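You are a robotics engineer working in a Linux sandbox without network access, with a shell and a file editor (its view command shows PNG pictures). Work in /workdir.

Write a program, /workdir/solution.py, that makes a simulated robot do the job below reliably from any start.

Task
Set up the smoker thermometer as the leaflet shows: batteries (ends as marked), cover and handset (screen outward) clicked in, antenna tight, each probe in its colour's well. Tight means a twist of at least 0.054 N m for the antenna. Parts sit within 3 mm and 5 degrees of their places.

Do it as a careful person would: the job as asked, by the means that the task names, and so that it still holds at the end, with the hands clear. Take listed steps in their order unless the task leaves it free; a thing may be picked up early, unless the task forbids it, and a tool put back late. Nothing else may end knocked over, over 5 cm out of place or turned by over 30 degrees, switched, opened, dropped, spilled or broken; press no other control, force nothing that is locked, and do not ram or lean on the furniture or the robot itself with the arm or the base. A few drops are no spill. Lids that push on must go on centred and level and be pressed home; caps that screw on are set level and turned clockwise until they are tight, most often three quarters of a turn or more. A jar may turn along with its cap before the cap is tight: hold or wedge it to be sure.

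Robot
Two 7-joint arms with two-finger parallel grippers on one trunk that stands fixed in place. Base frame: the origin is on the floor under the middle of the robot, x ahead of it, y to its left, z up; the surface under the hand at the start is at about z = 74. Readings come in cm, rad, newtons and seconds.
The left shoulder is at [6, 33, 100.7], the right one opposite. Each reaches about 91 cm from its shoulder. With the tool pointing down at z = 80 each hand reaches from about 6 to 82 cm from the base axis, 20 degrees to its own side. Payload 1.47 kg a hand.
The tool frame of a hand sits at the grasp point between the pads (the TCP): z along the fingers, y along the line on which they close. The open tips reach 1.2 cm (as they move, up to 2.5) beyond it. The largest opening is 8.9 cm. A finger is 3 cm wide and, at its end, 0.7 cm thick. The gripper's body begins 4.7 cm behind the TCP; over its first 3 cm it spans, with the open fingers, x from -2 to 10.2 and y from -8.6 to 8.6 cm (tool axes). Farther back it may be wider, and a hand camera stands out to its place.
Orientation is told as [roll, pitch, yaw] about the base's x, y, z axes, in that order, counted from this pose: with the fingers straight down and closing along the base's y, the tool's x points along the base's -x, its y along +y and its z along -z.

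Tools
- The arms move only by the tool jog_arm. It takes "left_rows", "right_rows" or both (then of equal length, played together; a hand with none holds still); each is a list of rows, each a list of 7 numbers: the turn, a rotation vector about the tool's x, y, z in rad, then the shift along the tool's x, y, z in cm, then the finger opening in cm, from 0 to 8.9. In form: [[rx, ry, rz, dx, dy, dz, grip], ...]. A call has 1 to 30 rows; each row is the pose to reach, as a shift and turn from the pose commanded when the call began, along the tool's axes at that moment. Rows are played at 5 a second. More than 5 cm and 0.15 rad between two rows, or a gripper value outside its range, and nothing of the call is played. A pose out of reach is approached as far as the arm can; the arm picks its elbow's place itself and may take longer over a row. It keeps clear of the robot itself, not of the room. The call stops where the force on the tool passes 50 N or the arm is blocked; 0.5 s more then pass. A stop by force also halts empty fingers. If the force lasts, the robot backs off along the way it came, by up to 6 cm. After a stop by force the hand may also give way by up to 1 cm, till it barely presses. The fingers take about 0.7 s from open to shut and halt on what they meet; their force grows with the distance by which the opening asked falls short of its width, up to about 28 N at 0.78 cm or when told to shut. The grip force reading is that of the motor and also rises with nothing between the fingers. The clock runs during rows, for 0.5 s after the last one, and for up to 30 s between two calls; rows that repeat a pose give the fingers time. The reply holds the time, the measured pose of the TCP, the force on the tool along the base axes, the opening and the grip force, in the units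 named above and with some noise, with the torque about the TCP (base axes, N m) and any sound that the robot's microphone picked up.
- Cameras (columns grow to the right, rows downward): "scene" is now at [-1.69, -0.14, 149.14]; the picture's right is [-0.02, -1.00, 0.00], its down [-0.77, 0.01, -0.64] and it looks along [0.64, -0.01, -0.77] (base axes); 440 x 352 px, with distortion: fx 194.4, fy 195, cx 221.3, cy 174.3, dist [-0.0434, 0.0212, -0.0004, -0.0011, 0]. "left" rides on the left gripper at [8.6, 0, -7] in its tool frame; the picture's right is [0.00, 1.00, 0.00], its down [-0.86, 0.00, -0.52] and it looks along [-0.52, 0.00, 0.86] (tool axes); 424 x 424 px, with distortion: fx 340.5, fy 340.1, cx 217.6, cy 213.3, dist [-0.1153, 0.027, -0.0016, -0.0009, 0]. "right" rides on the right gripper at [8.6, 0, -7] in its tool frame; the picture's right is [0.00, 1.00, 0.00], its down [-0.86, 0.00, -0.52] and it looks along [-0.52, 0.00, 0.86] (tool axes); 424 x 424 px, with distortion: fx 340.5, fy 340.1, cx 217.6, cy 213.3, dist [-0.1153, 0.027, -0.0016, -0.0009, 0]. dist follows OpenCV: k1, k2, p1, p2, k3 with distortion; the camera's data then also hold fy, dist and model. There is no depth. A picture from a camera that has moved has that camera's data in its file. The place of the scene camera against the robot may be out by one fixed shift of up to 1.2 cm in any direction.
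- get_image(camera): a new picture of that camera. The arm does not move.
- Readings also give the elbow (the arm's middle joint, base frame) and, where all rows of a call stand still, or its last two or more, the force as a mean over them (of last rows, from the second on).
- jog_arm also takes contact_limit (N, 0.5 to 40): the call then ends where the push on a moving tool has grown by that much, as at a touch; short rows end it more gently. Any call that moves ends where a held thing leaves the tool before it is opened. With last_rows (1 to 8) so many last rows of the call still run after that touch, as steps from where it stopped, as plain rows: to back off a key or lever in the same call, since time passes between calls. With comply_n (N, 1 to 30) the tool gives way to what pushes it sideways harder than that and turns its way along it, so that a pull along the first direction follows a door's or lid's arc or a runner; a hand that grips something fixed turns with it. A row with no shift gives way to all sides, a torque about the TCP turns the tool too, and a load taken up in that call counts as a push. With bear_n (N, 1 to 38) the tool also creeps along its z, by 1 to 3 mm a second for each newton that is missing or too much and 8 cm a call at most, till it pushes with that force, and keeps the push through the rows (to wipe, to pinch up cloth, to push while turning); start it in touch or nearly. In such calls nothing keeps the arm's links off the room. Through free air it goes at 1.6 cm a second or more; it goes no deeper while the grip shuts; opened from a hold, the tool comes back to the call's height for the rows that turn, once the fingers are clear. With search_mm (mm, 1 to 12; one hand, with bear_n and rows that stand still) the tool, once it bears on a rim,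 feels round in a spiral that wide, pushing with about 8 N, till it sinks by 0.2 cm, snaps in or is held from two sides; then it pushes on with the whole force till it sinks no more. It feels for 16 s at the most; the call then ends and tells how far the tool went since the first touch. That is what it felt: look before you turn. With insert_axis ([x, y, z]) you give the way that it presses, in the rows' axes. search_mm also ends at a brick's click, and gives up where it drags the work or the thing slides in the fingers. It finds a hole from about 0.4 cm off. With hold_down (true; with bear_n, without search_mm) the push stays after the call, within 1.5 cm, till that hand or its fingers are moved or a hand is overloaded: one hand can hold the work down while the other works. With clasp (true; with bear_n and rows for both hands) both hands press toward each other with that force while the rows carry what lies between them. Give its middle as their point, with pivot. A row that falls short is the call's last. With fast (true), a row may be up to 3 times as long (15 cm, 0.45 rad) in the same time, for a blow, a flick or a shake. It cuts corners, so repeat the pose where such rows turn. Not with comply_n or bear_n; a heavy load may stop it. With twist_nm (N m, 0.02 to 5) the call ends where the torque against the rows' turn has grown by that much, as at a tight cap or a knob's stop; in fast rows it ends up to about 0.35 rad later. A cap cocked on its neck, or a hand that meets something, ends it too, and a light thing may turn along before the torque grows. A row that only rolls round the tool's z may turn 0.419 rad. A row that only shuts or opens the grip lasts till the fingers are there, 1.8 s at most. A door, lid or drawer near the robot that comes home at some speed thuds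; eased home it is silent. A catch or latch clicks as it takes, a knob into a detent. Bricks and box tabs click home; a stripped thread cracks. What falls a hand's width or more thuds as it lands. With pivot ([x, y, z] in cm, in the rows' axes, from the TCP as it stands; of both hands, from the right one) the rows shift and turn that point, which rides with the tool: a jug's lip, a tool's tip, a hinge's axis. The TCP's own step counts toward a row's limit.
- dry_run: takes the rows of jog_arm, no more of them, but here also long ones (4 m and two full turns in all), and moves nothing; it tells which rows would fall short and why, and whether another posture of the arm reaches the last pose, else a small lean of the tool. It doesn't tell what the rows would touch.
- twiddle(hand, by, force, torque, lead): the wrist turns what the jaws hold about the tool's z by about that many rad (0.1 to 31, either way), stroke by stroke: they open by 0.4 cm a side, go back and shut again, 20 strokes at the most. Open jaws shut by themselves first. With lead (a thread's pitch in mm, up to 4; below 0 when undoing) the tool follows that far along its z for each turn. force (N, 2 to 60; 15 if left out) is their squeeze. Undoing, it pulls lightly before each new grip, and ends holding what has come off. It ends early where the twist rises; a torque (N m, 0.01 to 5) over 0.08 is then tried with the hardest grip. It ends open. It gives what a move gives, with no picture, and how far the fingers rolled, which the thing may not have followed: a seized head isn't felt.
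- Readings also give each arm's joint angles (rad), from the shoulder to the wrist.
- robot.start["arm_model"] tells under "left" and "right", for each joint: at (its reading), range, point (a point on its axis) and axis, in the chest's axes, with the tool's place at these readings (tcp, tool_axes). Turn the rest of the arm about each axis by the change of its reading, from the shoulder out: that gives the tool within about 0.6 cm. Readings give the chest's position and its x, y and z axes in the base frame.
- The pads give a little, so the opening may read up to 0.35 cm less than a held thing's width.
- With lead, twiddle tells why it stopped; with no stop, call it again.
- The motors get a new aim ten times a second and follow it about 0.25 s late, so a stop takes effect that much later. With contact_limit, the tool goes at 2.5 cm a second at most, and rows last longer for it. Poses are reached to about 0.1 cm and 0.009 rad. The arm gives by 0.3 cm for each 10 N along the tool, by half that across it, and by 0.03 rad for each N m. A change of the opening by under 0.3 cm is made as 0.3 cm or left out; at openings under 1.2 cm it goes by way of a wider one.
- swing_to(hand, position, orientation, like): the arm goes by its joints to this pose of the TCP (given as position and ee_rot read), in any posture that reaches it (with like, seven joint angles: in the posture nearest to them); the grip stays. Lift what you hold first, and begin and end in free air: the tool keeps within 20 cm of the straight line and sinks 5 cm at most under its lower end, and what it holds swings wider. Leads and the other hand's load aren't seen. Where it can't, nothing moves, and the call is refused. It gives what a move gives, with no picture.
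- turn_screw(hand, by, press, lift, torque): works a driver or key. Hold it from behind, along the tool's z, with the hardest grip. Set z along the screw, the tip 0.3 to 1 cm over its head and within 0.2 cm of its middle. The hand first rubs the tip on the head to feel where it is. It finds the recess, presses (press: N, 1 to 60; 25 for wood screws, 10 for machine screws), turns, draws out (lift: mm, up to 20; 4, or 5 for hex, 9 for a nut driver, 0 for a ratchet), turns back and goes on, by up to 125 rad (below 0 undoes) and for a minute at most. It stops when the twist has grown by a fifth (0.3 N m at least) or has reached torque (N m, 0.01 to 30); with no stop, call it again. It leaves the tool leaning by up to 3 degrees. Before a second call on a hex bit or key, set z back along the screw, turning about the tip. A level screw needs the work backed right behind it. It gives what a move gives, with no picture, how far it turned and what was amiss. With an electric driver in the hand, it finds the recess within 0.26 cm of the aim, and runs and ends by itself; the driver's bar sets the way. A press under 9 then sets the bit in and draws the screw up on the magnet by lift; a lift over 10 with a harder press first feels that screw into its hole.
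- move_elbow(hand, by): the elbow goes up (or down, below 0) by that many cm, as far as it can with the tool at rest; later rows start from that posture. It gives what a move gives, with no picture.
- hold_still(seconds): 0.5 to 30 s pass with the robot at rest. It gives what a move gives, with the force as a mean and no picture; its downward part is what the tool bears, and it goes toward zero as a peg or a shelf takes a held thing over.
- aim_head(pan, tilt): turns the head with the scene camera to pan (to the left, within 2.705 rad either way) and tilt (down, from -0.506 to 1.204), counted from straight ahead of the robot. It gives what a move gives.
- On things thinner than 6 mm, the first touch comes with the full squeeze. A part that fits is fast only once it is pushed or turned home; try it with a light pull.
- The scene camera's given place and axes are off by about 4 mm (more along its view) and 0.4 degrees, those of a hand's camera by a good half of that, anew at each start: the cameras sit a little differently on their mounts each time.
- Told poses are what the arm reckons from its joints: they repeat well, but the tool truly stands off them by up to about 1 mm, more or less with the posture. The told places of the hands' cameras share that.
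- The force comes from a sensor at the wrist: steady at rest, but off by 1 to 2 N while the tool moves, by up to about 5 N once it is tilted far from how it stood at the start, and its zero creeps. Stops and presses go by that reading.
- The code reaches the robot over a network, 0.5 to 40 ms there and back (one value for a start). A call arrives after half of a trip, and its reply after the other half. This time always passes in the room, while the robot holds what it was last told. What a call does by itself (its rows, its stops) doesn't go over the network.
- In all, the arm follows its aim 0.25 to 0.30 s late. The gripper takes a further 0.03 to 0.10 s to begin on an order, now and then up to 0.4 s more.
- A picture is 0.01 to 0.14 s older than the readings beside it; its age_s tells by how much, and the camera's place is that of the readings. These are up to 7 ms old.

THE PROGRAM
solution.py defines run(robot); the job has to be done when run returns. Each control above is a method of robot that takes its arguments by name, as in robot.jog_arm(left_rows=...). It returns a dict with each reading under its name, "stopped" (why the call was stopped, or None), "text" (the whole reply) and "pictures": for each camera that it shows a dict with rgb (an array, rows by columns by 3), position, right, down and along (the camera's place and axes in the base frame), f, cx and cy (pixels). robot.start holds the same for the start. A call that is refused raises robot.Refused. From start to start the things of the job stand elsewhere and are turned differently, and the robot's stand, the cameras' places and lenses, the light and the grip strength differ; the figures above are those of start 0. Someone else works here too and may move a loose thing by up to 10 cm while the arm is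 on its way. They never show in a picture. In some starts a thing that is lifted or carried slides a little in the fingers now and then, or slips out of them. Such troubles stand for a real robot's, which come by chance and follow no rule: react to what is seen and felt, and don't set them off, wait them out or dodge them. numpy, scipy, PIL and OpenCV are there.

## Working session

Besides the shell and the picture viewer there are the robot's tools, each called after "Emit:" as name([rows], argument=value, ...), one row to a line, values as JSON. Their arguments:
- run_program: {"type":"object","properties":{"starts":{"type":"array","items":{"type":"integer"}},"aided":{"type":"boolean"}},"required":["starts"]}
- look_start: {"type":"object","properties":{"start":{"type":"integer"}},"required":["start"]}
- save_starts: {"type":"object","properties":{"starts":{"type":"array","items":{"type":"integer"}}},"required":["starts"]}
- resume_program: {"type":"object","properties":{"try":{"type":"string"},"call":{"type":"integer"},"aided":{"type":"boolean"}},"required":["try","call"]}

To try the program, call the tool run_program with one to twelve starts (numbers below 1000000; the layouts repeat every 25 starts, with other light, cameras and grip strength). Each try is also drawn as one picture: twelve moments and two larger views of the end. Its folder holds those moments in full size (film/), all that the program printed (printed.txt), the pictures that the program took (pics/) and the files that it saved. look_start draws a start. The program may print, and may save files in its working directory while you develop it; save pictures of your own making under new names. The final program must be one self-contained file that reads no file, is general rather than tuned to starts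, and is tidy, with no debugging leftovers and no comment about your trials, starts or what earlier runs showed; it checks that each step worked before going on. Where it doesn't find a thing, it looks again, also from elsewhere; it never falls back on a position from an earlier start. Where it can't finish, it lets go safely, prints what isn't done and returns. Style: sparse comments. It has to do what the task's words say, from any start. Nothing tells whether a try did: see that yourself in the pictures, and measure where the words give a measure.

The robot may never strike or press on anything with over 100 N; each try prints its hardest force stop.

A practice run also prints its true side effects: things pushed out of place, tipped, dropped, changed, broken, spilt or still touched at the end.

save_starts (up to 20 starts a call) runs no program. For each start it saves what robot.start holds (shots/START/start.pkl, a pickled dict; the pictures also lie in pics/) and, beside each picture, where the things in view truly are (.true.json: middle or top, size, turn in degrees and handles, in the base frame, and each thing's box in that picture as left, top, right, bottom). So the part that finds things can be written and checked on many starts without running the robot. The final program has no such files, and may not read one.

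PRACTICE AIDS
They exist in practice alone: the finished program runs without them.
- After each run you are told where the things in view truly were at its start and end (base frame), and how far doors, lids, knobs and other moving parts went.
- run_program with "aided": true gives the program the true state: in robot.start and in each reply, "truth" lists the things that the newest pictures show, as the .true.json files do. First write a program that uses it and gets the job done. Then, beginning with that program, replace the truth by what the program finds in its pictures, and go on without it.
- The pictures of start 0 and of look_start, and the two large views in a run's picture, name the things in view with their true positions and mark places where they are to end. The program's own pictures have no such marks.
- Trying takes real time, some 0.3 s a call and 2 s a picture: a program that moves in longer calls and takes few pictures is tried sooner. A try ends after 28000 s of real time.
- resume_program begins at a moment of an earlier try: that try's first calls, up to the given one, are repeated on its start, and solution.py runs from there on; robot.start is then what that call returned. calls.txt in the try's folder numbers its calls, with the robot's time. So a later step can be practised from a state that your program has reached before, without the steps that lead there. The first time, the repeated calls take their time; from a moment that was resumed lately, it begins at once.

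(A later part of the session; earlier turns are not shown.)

View /workdir/v/a.png

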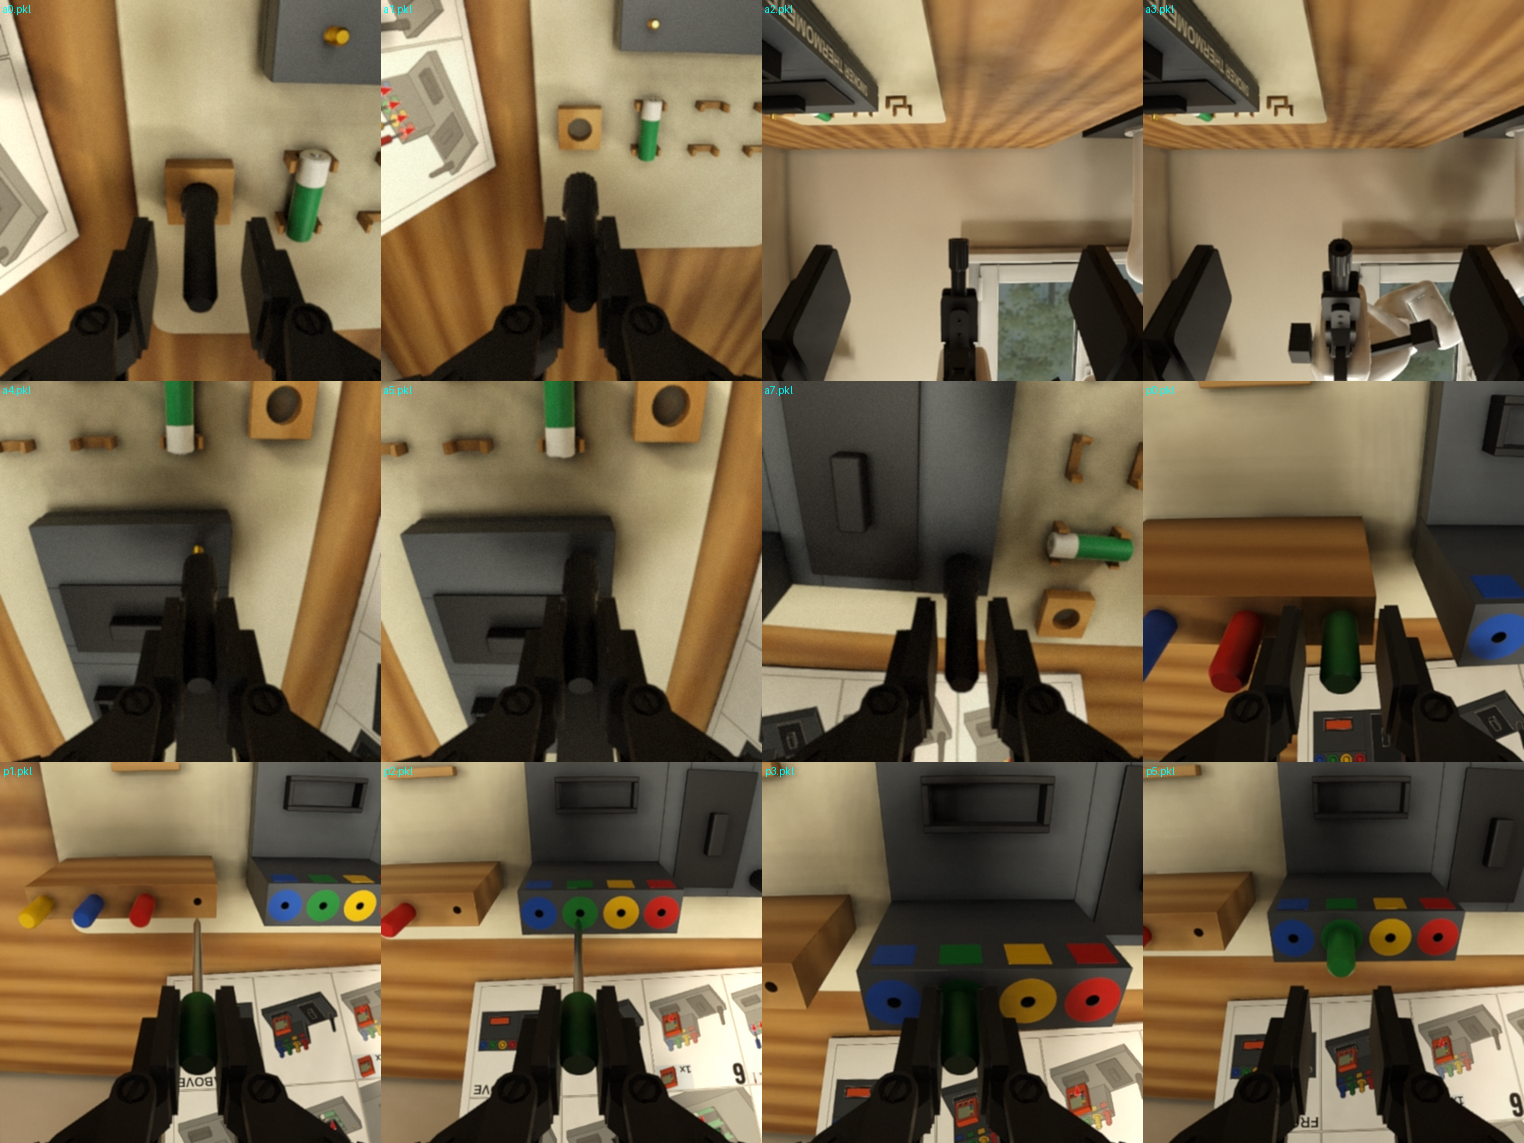

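```bash
cd /workdir && ls -la . dev runs && cat dev/k0.py
```

```text
.:
total 48
drwxr-xr-x  8 agent agent  4096 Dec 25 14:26 .
drwxr-xr-x 22 root  root   4096 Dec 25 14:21 ..
drwxr-xr-x  2 agent agent  4096 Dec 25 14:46 dev
drwxr-xr-x  2 agent agent  4096 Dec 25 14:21 pics
drwxr-xr-x 11 agent agent  4096 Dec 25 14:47 runs
drwxr-xr-x 27 agent agent  4096 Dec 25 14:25 shots
-rw-r--r--  1 agent agent 10179 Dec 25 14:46 solution.py
drwxr-xr-x  3 agent agent  4096 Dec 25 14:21 start0
-rw-r--r--  1 agent agent  1225 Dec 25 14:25 tools_truth.py
drwxr-xr-x  2 agent agent  4096 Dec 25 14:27 v

dev:
total 52
drwxr-xr-x 2 agent agent 4096 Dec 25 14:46 .
drwxr-xr-x 8 agent agent 4096 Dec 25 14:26 ..
-rw-r--r-- 1 agent agent 1602 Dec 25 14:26 base0.py
-rw-r--r-- 1 agent agent 2014 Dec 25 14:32 cam0.py
-rw-r--r-- 1 agent agent 1178 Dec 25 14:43 fitc.py
-rw-r--r-- 1 agent agent 5066 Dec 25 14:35 geo.py
-rw-r--r-- 1 agent agent 2898 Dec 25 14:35 geo_dock.py
-rw-r--r-- 1 agent agent 6514 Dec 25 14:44 k0.py
-rw-r--r-- 1 agent agent  382 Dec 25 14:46 mk.py
-rw-r--r-- 1 agent agent  795 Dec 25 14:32 mont.py
-rw-r--r-- 1 agent agent  293 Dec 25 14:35 mount0.pkl

runs:
total 44
drwxr-xr-x 11 agent agent 4096 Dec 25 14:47 .
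drwxr-xr-x  8 agent agent 4096 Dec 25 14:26 ..
drwxr-xr-x  3 agent agent 4096 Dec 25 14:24 002_start1
drwxr-xr-x  4 agent agent 4096 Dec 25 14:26 004_start0
drwxr-xr-x  4 agent agent 4096 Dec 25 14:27 005_start0
drwxr-xr-x  4 agent agent 4096 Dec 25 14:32 006_start0
drwxr-xr-x  4 agent agent 4096 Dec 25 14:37 007_start0
drwxr-xr-x  4 agent agent 4096 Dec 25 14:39 008_start0
drwxr-xr-x  4 agent agent 4096 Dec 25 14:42 009_start0
drwxr-xr-x  4 agent agent 4096 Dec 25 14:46 010_start8
drwxr-xr-x  4 agent agent 4096 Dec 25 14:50 011_start8
import numpy as np, cv2, pickle
from scipy.spatial.transform import Rotation
DOWN=np.diag([-1.,1.,-1.])
def rot(v): return cv2.Rodrigues(np.asarray(v,float))[0]
def rotvec(R): return Rotation.from_matrix(R).as_rotvec()
def rz(a): return rot([0,0,a])
def pose(R=np.eye(3),p=(0,0,0)):
    T=np.eye(4);T[:3,:3]=R;T[:3,3]=p;return T
def inv(T): return pose(T[:3,:3].T,-T[:3,:3].T@T[:3,3])
def tool(yaw=0,pitch=0,roll=0): return Rotation.from_euler('xyz',[roll,pitch,yaw]).as_matrix()@DOWN
def swing_twist(R):
    z=-R[:,2]; ax=np.cross([0,0,1],z); s=np.linalg.norm(ax)
    sw=ax/s*np.arctan2(s,z[2]) if s>1e-9 else np.zeros(3)
    M=rot(sw).T@R@DOWN
    return sw,np.arctan2(M[1,0],M[0,0])
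def wrap(a): return (a+np.pi)%(2*np.pi)-np.pi
def between(A,B,turns=0,step=4.0,rstep=0.12):
    s0,t0=swing_twist(A[:3,:3]);s1,t1=swing_twist(B[:3,:3]);dt=wrap(t1-t0)+2*np.pi*turns
    d=B[:3,3]-A[:3,3]
    n=int(max(1,np.ceil(np.linalg.norm(d)/step),np.ceil((abs(dt)+np.linalg.norm(s1-s0))/rstep)))
    return [pose(rot(s0+(s1-s0)*u)@rz(t0+dt*u)@DOWN,A[:3,3]+d*u) for u in np.arange(1,n+1)/n]
class Chain:
    def __init__(s,m,chest):
        s.at=np.array(m['at']);s.lo,s.hi=np.array(m['range']).T
        s.pt=np.array(m['point'])@chest[:3,:3].T+chest[:3,3]; ax=np.array(m['axis'])@chest[:3,:3].T
        s.ax=ax/np.linalg.norm(ax,axis=1)[:,None]
        s.T0=chest@pose(Rotation.from_matrix(np.array(m['tool_axes']).T).as_matrix(),m['tcp'])
    def fk(s,q):
        R=np.eye(3);p=np.zeros(3);A=np.empty((7,3));P=np.empty((7,3))
        for i in range(7):
            A[i]=R@s.ax[i];P[i]=R@s.pt[i]+p
            R=R@rot(s.ax[i]*(q[i]-s.at[i]));p=P[i]-R@s.pt[i]
        T=pose(R,p)@s.T0
        return T,np.vstack([np.cross(A,T[:3,3]-P).T,20*A.T]),P
    def ik(s,q,T,it=12):
        q=np.array(q,float)
        for _ in range(it):
            F,J,_=s.fk(q)
            e=np.r_[T[:3,3]-F[:3,3],20*cv2.Rodrigues(T[:3,:3]@F[:3,:3].T)[0].ravel()]
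            if np.linalg.norm(e)<0.02: break
            dq=J.T@np.linalg.solve(J@J.T+0.5*np.eye(6),e)
            q=np.clip(q+dq*min(1,0.5/np.abs(dq).max()),s.lo,s.hi)
        return q,np.linalg.norm(e)
class Arm:
    def __init__(s,bot,side):
        s.bot=bot;s.side=side;st=bot.last;s.grip=8.9
        s.chain=Chain(st['arm_model'][side],pose(np.array(st['chest axes']).T,st['chest position']));s.cmd=s.T
    def read(s,k): return np.array(s.bot.last[s.side+'_'+k],float)
    @property
    def T(s):
        r=s.read('ee_rot'); return pose(tool(r[2],r[1],r[0]),s.read('position'))
    @property
    def q(s): return s.read('joint angles')
    def call(s,name,**k):
        r=s.bot.last=getattr(s.bot.robot,name)(**k)
        extra=[l for l in r['text'].split('\n') if not l.startswith(('left_','right_','time_s','chest','head pan')) and 'joints allow' not in l]
        if extra: print('  [%s]'%name,[e[:int(getattr(s,'verb',60))] for e in extra])
        return r
    def play(s,Ts,grip=None,**k):
        if grip is not None: s.grip=grip
        for i in range(0,len(Ts),20):
            A=inv(s.cmd); rows=[[*rotvec((A@T)[:3,:3]),*(A@T)[:3,3],s.grip] for T in Ts[i:i+20]]
            r=s.call('jog_arm',**{s.side+'_rows':np.array(rows).tolist()},**k)
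            old=s.cmd;s.cmd=Ts[i:i+20][-1]
            if r['stopped']:
                d=s.cmd[:3,3]-old[:3,3]
                if d@d>1e-4: s.cmd=pose(s.cmd[:3,:3],old[:3,3]+d*((s.T[:3,3]-old[:3,3])@d)/(d@d))
                else: s.cmd=s.T
            elif 'bear_n' in k: s.cmd=s.T
            if r['stopped']: break
        return r
    def line(s,T,grip=None,step=2,hold=0,**k):
        return s.play(between(s.cmd,T,0,step)+[T]*hold,grip,**k)
    def shift(s,d,grip=None,**k):
        return s.line(pose(p=d)@s.cmd,grip,**k)
    def press(s,force,D=0,steps=8,inc=6):
        start=s.cmd;F0=s.read('force');rad=start[:3,3]-s.chain.pt[0];rad[2]=0;rad/=np.linalg.norm(rad)
        for i in range(steps):
            F=s.read('force')-F0
            if F[2]>force-1: break
            df=min(force-F[2]+.5,inc)
            d=np.array([F[0]*.03,F[1]*.03,-.07*df])-rad*.026*df
            s.play([pose(p=d)@s.cmd]*3);s.say('press',D)
        z=s.T[2,3];up=start.copy();up[2,3]=z
        s.play([up]*2);s.say('eased',D)
    def posture(s,T):
        best=None
        for q7 in(-2,0,2):
            d=T[:3,3]-s.chain.pt[0];az=np.arctan2(d[1],d[0])
            q=np.array([-az if s.side=='left' else az,0.3,0,1.5,0,1.2,q7])
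            q=s.chain.ik(q,T,30)[0]
            for _ in range(6):
                J=s.chain.fk(q)[1];n=np.linalg.svd(J)[2][-1]
                if abs(n[2])>0.15: q=s.chain.ik(q-n*np.clip(q[2]/n[2],-.4,.4),T,10)[0]
            q,e=s.chain.ik(q,T,10);c=e*10+abs(q[6])
            if best is None or c<best[0]: best=c,q,e
        return best[1:]
    def go(s,T,grip=None,**k):
        if grip is not None and grip!=s.grip: s.play([s.cmd],grip)
        q,e=s.posture(T);t0=s.bot.last['time_s']
        s.call('swing_to',hand=s.side,position=T[:3,3].tolist(),orientation=Rotation.from_matrix(T[:3,:3]@DOWN).as_euler('xyz').tolist(),like=q.tolist())
        s.cmd=T
        print('go',s.side,np.round(T[:3,3],1),'err %.2f'%e,'dt %.1f'%(s.bot.last['time_s']-t0),'miss',np.round(s.T[:3,3]-T[:3,3],2),np.round(rotvec(s.T[:3,:3]@T[:3,:3].T),3),np.round(q,2),np.round(s.q-q,2))
    def say(s,tag,D=0):
        print('%-10s'%tag,'t %.1f'%s.bot.last['time_s'],np.round(s.T[:3,3]-D,2),'cmd',np.round(s.cmd[:3,3]-D,2),'rot',s.read('ee_rot'),'F',s.read('force'),'M',s.read('torque'),'w',s.read('grip_width'),s.read('finger_force'))
    def snap(s,name=None):
        r=s.bot.robot.get_image(camera=s.side)
        c=r['pictures'][s.side]; c['T']=s.T; c['width']=float(s.read('grip_width')); c['truth']=r.get('truth'); c['side']=s.side
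        c['TL']=s.bot.L.T; c['TR']=s.bot.R.T; c['wL']=float(s.bot.L.read('grip_width'));c['wR']=float(s.bot.R.read('grip_width'))
        if name: pickle.dump(c,open(name+'.pkl','wb'))
        return c
    def look(s,target,dist,R,name=None,grip=None):
        cam=np.array(target,float)-R@np.array([-0.516,0,0.8565])*dist
        s.go(pose(R,cam-R@np.array([8.6,0,-7])),grip)
        return s.snap(name)
class Bot:
    def __init__(s,robot):
        s.robot=robot;s.last=robot.start;s.L=Arm(s,'left');s.R=Arm(s,'right')

def tip(w): return 1.2+np.sqrt(5.5**2-(w/2-.9)**2)-4.204
def truth(c,name,D=0):
    for t in c['truth']:
        if name in t['name']: print('    truth',t['name'],np.round(np.array(t['centre'])-D,2),t['yaw'],t['tilt'],np.round(np.array(t['foot_top_z'])-75.2,1))
```

```bash
cd /workdir && cat dev/cam0.py dev/mont.py dev/geo.py dev/geo_dock.py dev/mk.py; cat tools_truth.py; tail -n 80 solution.py
```

```text
import numpy as np, cv2, pickle
def proj(c,P):
    P=np.asarray(P,float); d=P-c['position']
    x=d@c['right'];y=d@c['down'];z=d@c['along']
    x=x/z;y=y/z;k1,k2,p1,p2,k3=c['dist'];r2=x*x+y*y
    f=1+k1*r2+k2*r2*r2+k3*r2**3
    return np.stack([c['cx']+c['f']*(x*f+2*p1*x*y+p2*(r2+2*x*x)),c['cy']+c['fy']*(y*f+p1*(r2+2*y*y)+2*p2*x*y)],-1)
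def ortho(c,x0,x1,y0,y1,z,s):
    X,Y=np.meshgrid(np.arange(x1,x0,-1/s),np.arange(y1,y0,-1/s),indexing='ij')
    uv=proj(c,np.stack([X,Y,X*0+z],-1)).astype('f4')
    return cv2.remap(np.asarray(c['rgb']),uv[...,0],uv[...,1],cv2.INTER_CUBIC)
def plane(c,O,U,V,u0,u1,v0,v1,s,grid=1,gamma=0.6,lab=2):
    "picture of the plane O+uU+vV; u to the right, v upward"
    Vv,Uu=np.meshgrid(v1-(np.arange(int((v1-v0)*s))+.5)/s,u0+(np.arange(int((u1-u0)*s))+.5)/s,indexing='ij')
    P=np.asarray(O,float)+Uu[...,None]*np.asarray(U,float)+Vv[...,None]*np.asarray(V,float)
    uv=proj(c,P).astype('f4')
    m=cv2.remap(np.asarray(c['rgb']),uv[...,0],uv[...,1],cv2.INTER_CUBIC)
    m=(255*(m/255.)**gamma).astype('u1'); o=m.copy()
    if grid:
        for u in np.arange(np.ceil(u0),u1,grid):
            x=int((u-u0)*s); cv2.line(o,(x,0),(x,9999),(0,255,255) if u else (255,0,255),1)
        for v in np.arange(np.ceil(v0),v1,grid):
            y=int((v1-v)*s); cv2.line(o,(0,y),(9999,y),(0,255,255) if v else (255,0,255),1)
        m=cv2.addWeighted(m,0.75,o,0.25,0)
        for u in np.arange(np.ceil(u0),u1,grid):
            if u%lab==0: cv2.putText(m,'%d'%u,(int((u-u0)*s)+1,11),0,0.4,(0,0,255),1)
        for v in np.arange(np.ceil(v0),v1,grid):
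            if v%lab==0: cv2.putText(m,'%d'%v,(1,int((v1-v)*s)-1),0,0.4,(0,0,255),1)
    return m
def ld(f): return pickle.load(open(f,'rb'))
def save(ims,cols,f='/workdir/v/a.png'):
    h=max(m.shape[0] for m in ims);w=max(m.shape[1] for m in ims)
    W=np.zeros((h*((len(ims)+cols-1)//cols),w*cols,3),'u1')
    for i,m in enumerate(ims): W[i//cols*h:i//cols*h+m.shape[0],i%cols*w:i%cols*w+m.shape[1]]=m
    cv2.imwrite(f,W[...,::-1])
import sys,pickle,glob,os,re
from PIL import Image,ImageDraw
import numpy as np
def load(f):
    if f.endswith('.pkl'):
        r=pickle.load(open(f,'rb')); r=list(r['pictures'].values())[0] if 'pictures' in r else r; return Image.fromarray(np.array(r['rgb']).astype('uint8'))
    return Image.open(f).convert('RGB')
out=sys.argv[1]; cols=int(sys.argv[2]); sc=float(sys.argv[3]); fs=sys.argv[4:]
ims=[load(f) for f in fs]
ims=[m.resize((int(m.width*sc),int(m.height*sc)),Image.LANCZOS) for m in ims]
w=max(m.width for m in ims);h=max(m.height for m in ims)
W=Image.new('RGB',(w*cols,h*((len(ims)+cols-1)//cols)))
for i,m in enumerate(ims):
    ImageDraw.Draw(m).text((3,3),'/'.join(fs[i].split('/')[-3:]).replace('pics/',''),fill=(0,255,255))
    W.paste(m,((i%cols)*w,(i//cols)*h))
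W.save(out)
import sys; sys.path.insert(0,'/workdir/dev')
from cam0 import *
from k0 import *
from scipy.optimize import least_squares
def seg(a,b,out,c,n=None,tag=''):
    a=np.array(a,float);b=np.array(b,float)
    u=(np.arange(n)+.5)/n*0.86+0.07
    t=(b-a)/np.linalg.norm(b-a)
    return np.hstack([a+u[:,None]*(b-a),np.tile(np.r_[t,out,c],(n,1))]),[tag]*n
def circ(cn,r,c,n=16,tag=''):
    a=(np.arange(n)+.5)/n*2*np.pi;o=np.c_[np.cos(a),np.sin(a),0*a];t=np.c_[-np.sin(a),np.cos(a),0*a]
    return np.hstack([np.array(cn)+r*o,t,o,np.tile(c,(n,1))]),[tag]*n
def rect(x0,x1,y0,y1,z,c,nx,ny,tag=''):
    return [seg([x0,y0,z],[x1,y0,z],[0,-1,0],c,nx,tag+'y0'),seg([x0,y1,z],[x1,y1,z],[0,1,0],c,nx,tag+'y1'),seg([x0,y0,z],[x0,y1,z],[-1,0,0],c,ny,tag+'x0'),seg([x1,y0,z],[x1,y1,z],[1,0,0],c,ny,tag+'x1')]
def hidden(P,eye,boxes,eps=0.06):
    d=eye-P;L=np.linalg.norm(d,axis=1);d=d/L[:,None];d=np.where(abs(d)<1e-9,1e-9,d);h=np.zeros(len(P),bool)
    for lo,hi in boxes:
        a=(np.array(lo)-P)/d;b=(np.array(hi)-P)/d
        t0=np.minimum(a,b).max(1);t1=np.maximum(a,b).min(1)
        h|=(t1>np.maximum(t0,0)+eps)&(t0<L)
    return h
def finger_boxes(w,m=0.25):
    tip=1.2+np.sqrt(5.5**2-(w/2-.9)**2)-4.204
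    B=[]
    for s in(-1,1):
        for y0,y1,z0,z1 in[(w/2-m,w/2+.7+m,tip-1.3,tip+m),(w/2-m,w/2+1.3+m,tip-4.3,tip-1.2+m),(w/2-m,w/2+5,tip-8,tip-3.6)]:
            B.append(([-1.6-m,min(s*y0,s*y1),z0],[1.6+m,max(s*y0,s*y1),z1]))
    return B
def trace(c,img,E,reach):
    uv=proj(c,E[:,:3]);t=proj(c,E[:,:3]+.01*E[:,3:6])-uv;t/=np.linalg.norm(t,axis=1)[:,None]+1e-12
    n=t[:,::-1]*[1,-1];o=proj(c,E[:,:3]+.01*E[:,6:9])-uv;n*=np.sign((n*o).sum(1))[:,None]
    s=np.arange(-reach-1,reach+1.01,.5)
    pr=0
    for k in(-1.5,0,1.5):
        xy=(uv[:,None]+s[None,:,None]*n[:,None]+k*t[:,None]).astype('f4')
        pr=pr+cv2.remap(img,xy[...,0],xy[...,1],cv2.INTER_CUBIC,borderMode=cv2.BORDER_REPLICATE)/3
    g=(pr[:,2:]-pr[:,:-2]);s=s[1:-1]
    C=E[:,9:12];nc=np.linalg.norm(C,axis=1)
    r=np.where((nc>0)[:,None],(g*(C/(nc[:,None]+1e-9))[:,None]).sum(2),np.linalg.norm(g,axis=2))
    i=np.argmax(r[:,1:-1],1)+1;k=np.arange(len(i));a,b,d=r[k,i-1],r[k,i],r[k,i+1]
    ok=(b>=a)&(b>=d)&(b>2.5)&(uv>4).all(1)&(uv<420).all(1)
    off=s[i]+.25*(a-d)/np.minimum(a-2*b+d,-1e-6)
    return uv+off[:,None]*n,n,b,ok
def corrected(c,m):
    T=c['T'];R=T[:3,:3];d=dict(c);W=rot(R@m[3:])
    d['position']=c['position']+R@m[:3]
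    for k in('right','down','along'): d[k]=W@c[k]
    return d
def bundle(model,g,free,views,Tobj,mounts,fitmount=True,reaches=(6,4,3,2,2),show=None):
    names=list(free);sides=sorted(mounts)
    imgs=[cv2.GaussianBlur(np.asarray(c['rgb']).astype('f4'),(0,0),0.6) for c in views]
    def world(g):
        E,tags,boxes=model(g);T=Tobj(g);W=E.copy()
        W[:,:3]=E[:,:3]@T[:3,:3].T+T[:3,3];W[:,3:6]=E[:,3:6]@T[:3,:3].T;W[:,6:9]=E[:,6:9]@T[:3,:3].T
        return E,W,np.array(tags),boxes,T
    for reach in reaches:
        E,W,tags,boxes,T=world(g);obs=[]
        for c,img in zip(views,imgs):
            cc=corrected(c,mounts[c['side']]);eye=(inv(T)@np.r_[cc['position'],1])[:3]
            vis=((W[:,:3]-cc['position'])@cc['along']>0.65*np.linalg.norm(W[:,:3]-cc['position'],axis=1))
            for dd in(-.12,0,.12): vis&=~hidden(E[:,:3],eye+0,boxes) if dd==0 else True
            A=inv(c['T']);vis&=~hidden(W[:,:3]@A[:3,:3].T+A[:3,3],(A@np.r_[cc['position'],1])[:3],finger_boxes(c['width']))
            if 'cull' in g: vis&=g['cull'](E,tags,eye,g)
            idx=np.where(vis)[0]
            if len(idx)==0: obs.append((idx,np.zeros((0,2)),np.zeros((0,2)),np.zeros(0)));continue
            tg,n,b,ok=trace(cc,img,W[idx],reach);obs.append((idx[ok],tg[ok],n[ok],np.minimum(b[ok]/12,1)))
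        def unpack(x):
            h=dict(g);h.update(zip(names,x));m={s:(x[len(names)+6*i:][:6] if fitmount else mounts[s]) for i,s in enumerate(sides)};return h,m
        def res(x,raw=False):
            h,m=unpack(x);W=world(h)[1]
            R=[((proj(corrected(c,m[c['side']]),W[i,:3])-tg)*n).sum(1)*(1 if raw else w) for c,(i,tg,n,w) in zip(views,obs)]
            return R if raw else np.concatenate(R+[(x[:len(names)]-x0[:len(names)])*0.5])
        x0=np.r_[[g[k] for k in names],np.concatenate([mounts[s] for s in sides]) if fitmount else []]
        r=least_squares(res,x0,loss='soft_l1',f_scale=0.4,max_nfev=8,x_scale='jac');g,mounts=unpack(r.x)
    R=res(r.x,True);print('median res',[round(float(np.median(abs(x))),2) if len(x) else None for x in R])
    print({k:round(float(g[k]),3) for k in names});print({k:np.round(v,4) for k,v in mounts.items()})
    if show:
        E,W,tags,boxes,T=world(g);ims=[]
        for k in show:
            c=views[k];cc=corrected(c,mounts[c['side']]);m=cv2.resize((255*(np.asarray(c['rgb'])/255.)**.6).astype('u1'),None,fx=1.8,fy=1.8,interpolation=cv2.INTER_CUBIC)
            for p,e in zip(proj(cc,W[obs[k][0],:3]),R[k]): cv2.circle(m,tuple(((p+.5)*1.8*4-2).astype(int)),4,(0,255,0) if abs(e)<.7 else (255,0,255),-1,cv2.LINE_AA,2)
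            ims.append(m)
        save(ims,2)
    return g,mounts
from geo import *
g=dict(X=59.2,Y=-.5,Z=75.2,yaw=0,z0=.4,hx=6,hy=11.5,H=2.8,bx=4.6,by0=1.9,by1=7.1,fz=1.2,mp=2.7,mw=.55,mg=6.3,mm=3.95,mwh=2.9,tx=2.6,ty=0,TH=10.5,wx=4.3,wy=-1.4,wp=2.9,wr=1.28,hr=.3,sq0=8.45,sq1=10.15,sqw=.95,px0=-4.3,px1=-1.6,py0=-9.1,py1=-2.5,pz=4.4,pw=.35,sx=4.0,sy=9.8,sr=.3,sz=3.7)
W=(1,1,1);K=(-1,-1,-1)
COL=[(1,-.3,-.3),(1,.8,-.3),(-.5,1,0),(-.3,0,1)]
def model(g):
    globals().update({k:v for k,v in g.items() if k!='cull'});L=[]
    L+=rect(-hx,hx,-hy,hy,H,W,10,20,'top');L+=rect(-hx,hx,-hy,hy,z0,W,10,20,'foot')
    L+=rect(-bx,bx,by0,by1,H,W,10,6,'bay')
    for i in(-1,0,1):
        x=i*mp
        for s in(-1,1):
            L+=[seg([x+s*mw,mm,fz],[x+s*mw,mg,fz],[s,0,0],K,3),seg([x+s*mw,mm,fz],[x+s*mw,mm-1,fz],[s,0,0],K,2),seg([x+s*mw,mwh,fz],[x+s*.3,mwh,fz],[0,-1,0],K,1)]
        L+=[seg([x-mw,mg,fz],[x+mw,mg,fz],[0,1,0],K,2),seg([x-mw,mm,fz],[x+mw,mm,fz],[0,1,0],K,2)]
    for i in range(4):
        y=wy-i*wp;c=-np.array(COL[i])
        L+=[circ([wx,y,TH],wr,c,16),circ([wx,y,TH],hr,W,8)]
        L+=[seg([tx,y-sqw,sq0],[tx,y+sqw,sq0],[0,0,-1],c,3,'sq'),seg([tx,y-sqw,sq1],[tx,y+sqw,sq1],[0,0,1],c,3,'sq'),seg([tx,y-sqw,sq0],[tx,y-sqw,sq1],[0,-1,0],c,3,'sq'),seg([tx,y+sqw,sq0],[tx,y+sqw,sq1],[0,1,0],c,3,'sq')]
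    L+=rect(tx,hx,-hy,ty,TH,(0,0,0),3,10,'tw')
    L+=rect(px0,px1,py0,py1,pz,(0,0,0),3,8,'po')+rect(px0+pw,px1-pw,py0+pw,py1-pw,pz,(0,0,0),3,8,'pi')+rect(px0,px1,py0,py1,H,W,3,8,'pf')
    L+=[circ([sx,sy,sz],sr,(-1,-.7,0),12,'st'),circ([sx,sy,H],sr,(-1,-.7,0),12,'sf')]
    boxes=[([-hx,-hy,0],[hx,by0,H]),([-hx,by1,0],[hx,hy,H]),([-hx,by0,0],[-bx,by1,H]),([bx,by0,0],[hx,by1,H]),([tx,-hy,0],[hx,ty,TH]),([px0,py0,0],[px1,py1,pz])]
    return np.vstack([l[0] for l in L]),sum([l[1] for l in L],[]),boxes
def cull(E,tags,eye,g):
    d=eye-E[:,:3];d/=np.linalg.norm(d,axis=1)[:,None];f=(d*E[:,6:9]).sum(1);ok=np.ones(len(E),bool)
    st=lambda p:np.char.startswith(tags,p)
    ok&=~st('top')|(f<-.03);ok&=~st('foot')|(f>.1);ok&=~st('sq')|(d[:,0]<-.3);ok&=~st('pf')|(f>.15);ok&=~st('st')|(f<-.1);ok&=~st('sf')|(f>.1)
    ok&=~(st('top')&(E[:,0]>2.5)&(E[:,1]<0))
    return ok
g['cull']=cull
views=[ld(f'../runs/006_start0/{n}.pkl') for n in 'l00 l01 l02 l03 l04 l05 l06 l07 l09 l11 l12 r16 r17 r18 r21 r22 r23 r14'.split()]
To=lambda g:pose(rz(g['yaw']),[g['X'],g['Y'],g['Z']])
m={'left':np.zeros(6),'right':np.zeros(6)}
g,m=bundle(model,g,['X','Y','Z','yaw'],views,To,m,reaches=(8,6,4))
g,m=bundle(model,g,[k for k in g if k not in('cull','TH','hx','hy')],views,To,m,reaches=(4,3,2,2,2),show=[1,5,13,10])

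import copy
V=[dict(c,side=c['side']+str(i)) for i,c in enumerate(views)]
mm_={c['side']:m[c['side'].rstrip('0123456789')].copy() for c in V}
g2,m2=bundle(model,g,[],V,To,mm_,reaches=(3,2))
for c in V: print(c['side'],np.round(m2[c['side']],3),c['age_s'],np.round(inv(c['T'])@np.r_[c['position'],1],2))
pickle.dump(m,open('mount0.pkl','wb'))
import sys,pickle
st=pickle.load(open(f'/workdir/shots/{sys.argv[1]}/start.pkl','rb'))
print(open('/workdir/dev/k0.py').read())
print('MODEL=',st['arm_model'])
print('''
def bot(robot):
    robot.start.setdefault('arm_model',MODEL); b=Bot(robot)
    for a in (b.L,b.R): a.grip=min(8.9,float(a.read('grip_width'))) if a.read('finger_force')<5 else 0
    return b
rad=np.radians
''')
import json,glob,numpy as np,pickle,sys
for s in range(25):
    d=pickle.load(open(f'shots/{s}/start.pkl','rb'))
    th={}
    for c in ['scene','left','right']:
        for t in json.load(open(f'shots/{s}/pics/000_{c}.true.json'))['things']:
            k=(t['name'],tuple(t['centre']))
            if k not in th: th[k]=t
    dock=[t['centre'] for t in th.values() if t['name']=='thermometer dock']
    if not dock:
        dock=[np.array(t['centre'])-[8.5,17.5,-1.3] for t in th.values() if t['name']=='antenna']
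    if not dock:
        dock=[np.array(t['centre'])-[4.5,-20.5,1.2] for t in th.values() if t['name']=='red probe']
    dock=np.array(dock[0])
    print('== start',s,'dock',dock,'L',d['left_position'],'R',d['right_position'], 'probes',[(t['name'][0],round(t['centre'][1]-dock[1],1)) for t in th.values() if 'probe' in t['name']])
    for t in th.values():
        if t['name'] in('thermometer dock',): continue
        if ('probe' in t['name'] or 'board' in t['name'] or 'antenna' in t['name']): continue
        p=(np.array(t['centre'][:2])-dock[:2])
        print('   %-14s'%t['name'],np.round(p,1),'z %.1f'%(t['centre'][2]-75.2),'yaw',t['yaw'],'tilt',t['tilt'],np.round(np.array(t['foot_top_z'])-75.2,1))
    def posture(s,T):
        best=None
        for q7 in(-2,0,2):
            d=T[:3,3]-s.chain.pt[0];az=np.arctan2(d[1],d[0])
            q=np.array([-az if s.side=='left' else az,0.3,0,1.5,0,1.2,q7])
            q=s.chain.ik(q,T,30)[0]
            for _ in range(6):
                J=s.chain.fk(q)[1];n=np.linalg.svd(J)[2][-1]
                if abs(n[2])>0.15: q=s.chain.ik(q-n*np.clip(q[2]/n[2],-.4,.4),T,10)[0]
            q,e=s.chain.ik(q,T,10);c=e*10+abs(q[6])
            if best is None or c<best[0]: best=c,q,e
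        return best[1:]
    def go(s,T,grip=None,**k):
        if grip is not None and grip!=s.grip: s.play([s.cmd],grip)
        q,e=s.posture(T);t0=s.bot.last['time_s']
        s.call('swing_to',hand=s.side,position=T[:3,3].tolist(),orientation=Rotation.from_matrix(T[:3,:3]@DOWN).as_euler('xyz').tolist(),like=q.tolist())
        s.cmd=T
        print('go',s.side,np.round(T[:3,3],1),'err %.2f'%e,'dt %.1f'%(s.bot.last['time_s']-t0),'miss',np.round(s.T[:3,3]-T[:3,3],2),np.round(rotvec(s.T[:3,:3]@T[:3,:3].T),3),np.round(q,2),np.round(s.q-q,2))
    def say(s,tag,D=0):
        print('%-10s'%tag,'t %.1f'%s.bot.last['time_s'],np.round(s.T[:3,3]-D,2),'cmd',np.round(s.cmd[:3,3]-D,2),'rot',s.read('ee_rot'),'F',s.read('force'),'M',s.read('torque'),'w',s.read('grip_width'),s.read('finger_force'))
    def snap(s,name=None):
        r=s.bot.robot.get_image(camera=s.side)
        c=r['pictures'][s.side]; c['T']=s.T; c['width']=float(s.read('grip_width')); c['truth']=r.get('truth'); c['side']=s.side
        c['TL']=s.bot.L.T; c['TR']=s.bot.R.T; c['wL']=float(s.bot.L.read('grip_width'));c['wR']=float(s.bot.R.read('grip_width'))
        if name: pickle.dump(c,open(name+'.pkl','wb'))
        return c
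    def look(s,target,dist,R,name=None,grip=None):
        cam=np.array(target,float)-R@np.array([-0.516,0,0.8565])*dist
        s.go(pose(R,cam-R@np.array([8.6,0,-7])),grip)
        return s.snap(name)
class Bot:
    def __init__(s,robot):
        s.robot=robot;s.last=robot.start;s.L=Arm(s,'left');s.R=Arm(s,'right')

def tip(w): return 1.2+np.sqrt(5.5**2-(w/2-.9)**2)-4.204
def truth(c,name,D=0):
    for t in c['truth']:
        if name in t['name']: print('    truth',t['name'],np.round(np.array(t['centre'])-D,2),t['yaw'],t['tilt'],np.round(np.array(t['foot_top_z'])-75.2,1))

MODEL= {'left': {'at': [0.68557, -0.26459, -0.24033, 2.0005, -0.06318, 1.39958, -2.67646], 'range': [[-3.05433, 3.05433], [-2.02458, 2.05949], [-3.05433, 3.05433], [-0.05236, 3.15905], [-3.05433, 3.05433], [-1.65806, 3.10669], [-3.05433, 3.05433]], 'point': [[6.0, 33.0, 0.0], [6.0, 33.0, 0.0], [0.07, 37.85, 28.28], [4.67, 35.7, 29.61], [36.25, 20.44, 31.37], [36.25, 20.44, 31.37], [43.04, 17.04, 21.66]], 'axis': [[0.0, 0.0, -1.0], [0.6331, 0.7741, 0.0], [0.2024, -0.1655, -0.9652], [0.4371, 0.8972, -0.0622], [-0.881, 0.4411, 0.1713], [0.4477, 0.8942, 0.0], [0.0009, -0.0004, 1.0]], 'slides': [False, False, False, False, False, False, False], 'tcp': [43.02, 17.05, 6.68], 'tool_axes': [[-1.0, -0.001, 0.0009], [-0.001, 1.0, 0.0004], [-0.0009, 0.0004, -1.0]]}, 'right': {'at': [-0.93707, -0.26896, 0.13875, 2.02196, 0.03718, 1.38649, 2.33176], 'range': [[-3.05433, 3.05433], [-2.02458, 2.05949], [-3.05433, 3.05433], [-0.05236, 3.15905], [-3.05433, 3.05433], [-1.65806, 3.10669], [-3.05433, 3.05433]], 'point': [[6.0, -33.0, 0.0], [6.0, -33.0, 0.0], [1.39, -26.72, 28.25], [4.94, -30.33, 29.63], [29.34, -55.56, 30.96], [29.34, -55.56, 30.96], [34.58, -61.06, 21.25]], 'axis': [[0.0, 0.0, 1.0], [0.8059, 0.5921, 0.0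], [-0.1574, 0.2142, 0.964], [0.7192, 0.6938, -0.0367], [0.6776, -0.7122, -0.1835], [0.7245, 0.6893, -0.0001], [-0.0002, 0.0, -1.0]], 'slides': [False, False, False, False, False, False, False], 'tcp': [34.57, -61.06, 6.28], 'tool_axes': [[-1.0, 0.0004, 0.0002], [0.0004, 1.0, 0.0], [-0.0002, 0.0, -1.0]]}}

def bot(robot):
    robot.start.setdefault('arm_model',MODEL); b=Bot(robot)
    for a in (b.L,b.R): a.grip=min(8.9,float(a.read('grip_width'))) if a.read('finger_force')<5 else 0
    return b
rad=np.radians

def run(robot):
    b=bot(robot);L=b.L;R=b.R
    D=np.array([59.2,-5.5,75.2]);L.verb=400
    L.go(pose(tool(rad(90)),D+[8.5,17.5,16]),3.5)
    L.line(pose(tool(rad(90)),D+[8.5,17.5,7.3]),hold=3);L.snap('a0')
    L.play([L.cmd],0);L.say('shut',D)
    L.shift([0,0,10],step=1,hold=2);L.snap('a1')
    L.go(pose(tool(0),D+[-14,8,22]))
    R.go(pose(tool(rad(90),rad(-60)),D+[-14,-8,14]));R.snap('a2')
    L.line(pose(tool(0,0,rad(-40)),D+[-14,8,20]),hold=3);R.snap('a3')
    R.go(pose(tool(0),D+[-20,-30,30]))
    L.go(pose(tool(rad(270)),D+[3.95,9.8,18]))
    L.line(pose(tool(rad(270)),D+[3.95,9.8,12]),hold=3);c=L.snap('a4');truth(c,'antenna',D)
    L.shift([0,0,-2.2],contact_limit=1.5,step=.1);L.say('touch',D);c=L.snap('a5');truth(c,'antenna',D)
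    L.play([pose(p=[-.07,.03,-.2])@L.cmd]*3);L.say('press',D)
    for i in range(13):
        L.play([L.cmd@pose(rz(.1*j),[0,0,.08/6.28*.1*j]) for j in(1,2,3,4,4,4)],twist_nm=0.09);L.say('turn',D)
        if b.last['stopped']: break
    c=L.snap('a6');truth(c,'antenna',D);truth(c,'dock',D)
    L.play([L.cmd],3);L.say('open',D)
    L.call('twiddle',hand='left',by=12,force=15,torque=0.07,lead=0.8);L.cmd=L.T;L.say('twiddle',D)
    c=L.snap('a7');truth(c,'antenna',D);truth(c,'dock',D)
    L.shift([0,0,8])
    L.go(pose(tool(0),D+[-20,30,30]))
    R.go(pose(tool(0),D+[4.5,-16.5,20]),3)
    R.line(pose(tool(0),D+[4.5,-16.5,12.3]),hold=3);R.snap('p0')
    R.play([R.cmd],0);R.say('shut',D)
    R.shift([0,0,12],step=1,hold=2);R.say('lift',D);c=R.snap('p1');truth(c,'green',D)
    R.line(pose(tool(0),D+[4.3,-7.25,23.3]),hold=3);c=R.snap('p2');truth(c,'green',D);R.say('over',D)
    R.shift([0,0,-3],contact_limit=1.5,step=.2);R.say('in',D)
    R.shift([0,0,-8],contact_limit=2,step=.4);R.say('in',D);c=R.snap('p3');truth(c,'green',D)
    R.press(12,D);c=R.snap('p4');truth(c,'green',D)
    R.play([R.cmd],2.5);R.shift([0,0,6]);c=R.snap('p5');truth(c,'green',D);truth(c,'dock',D)
```

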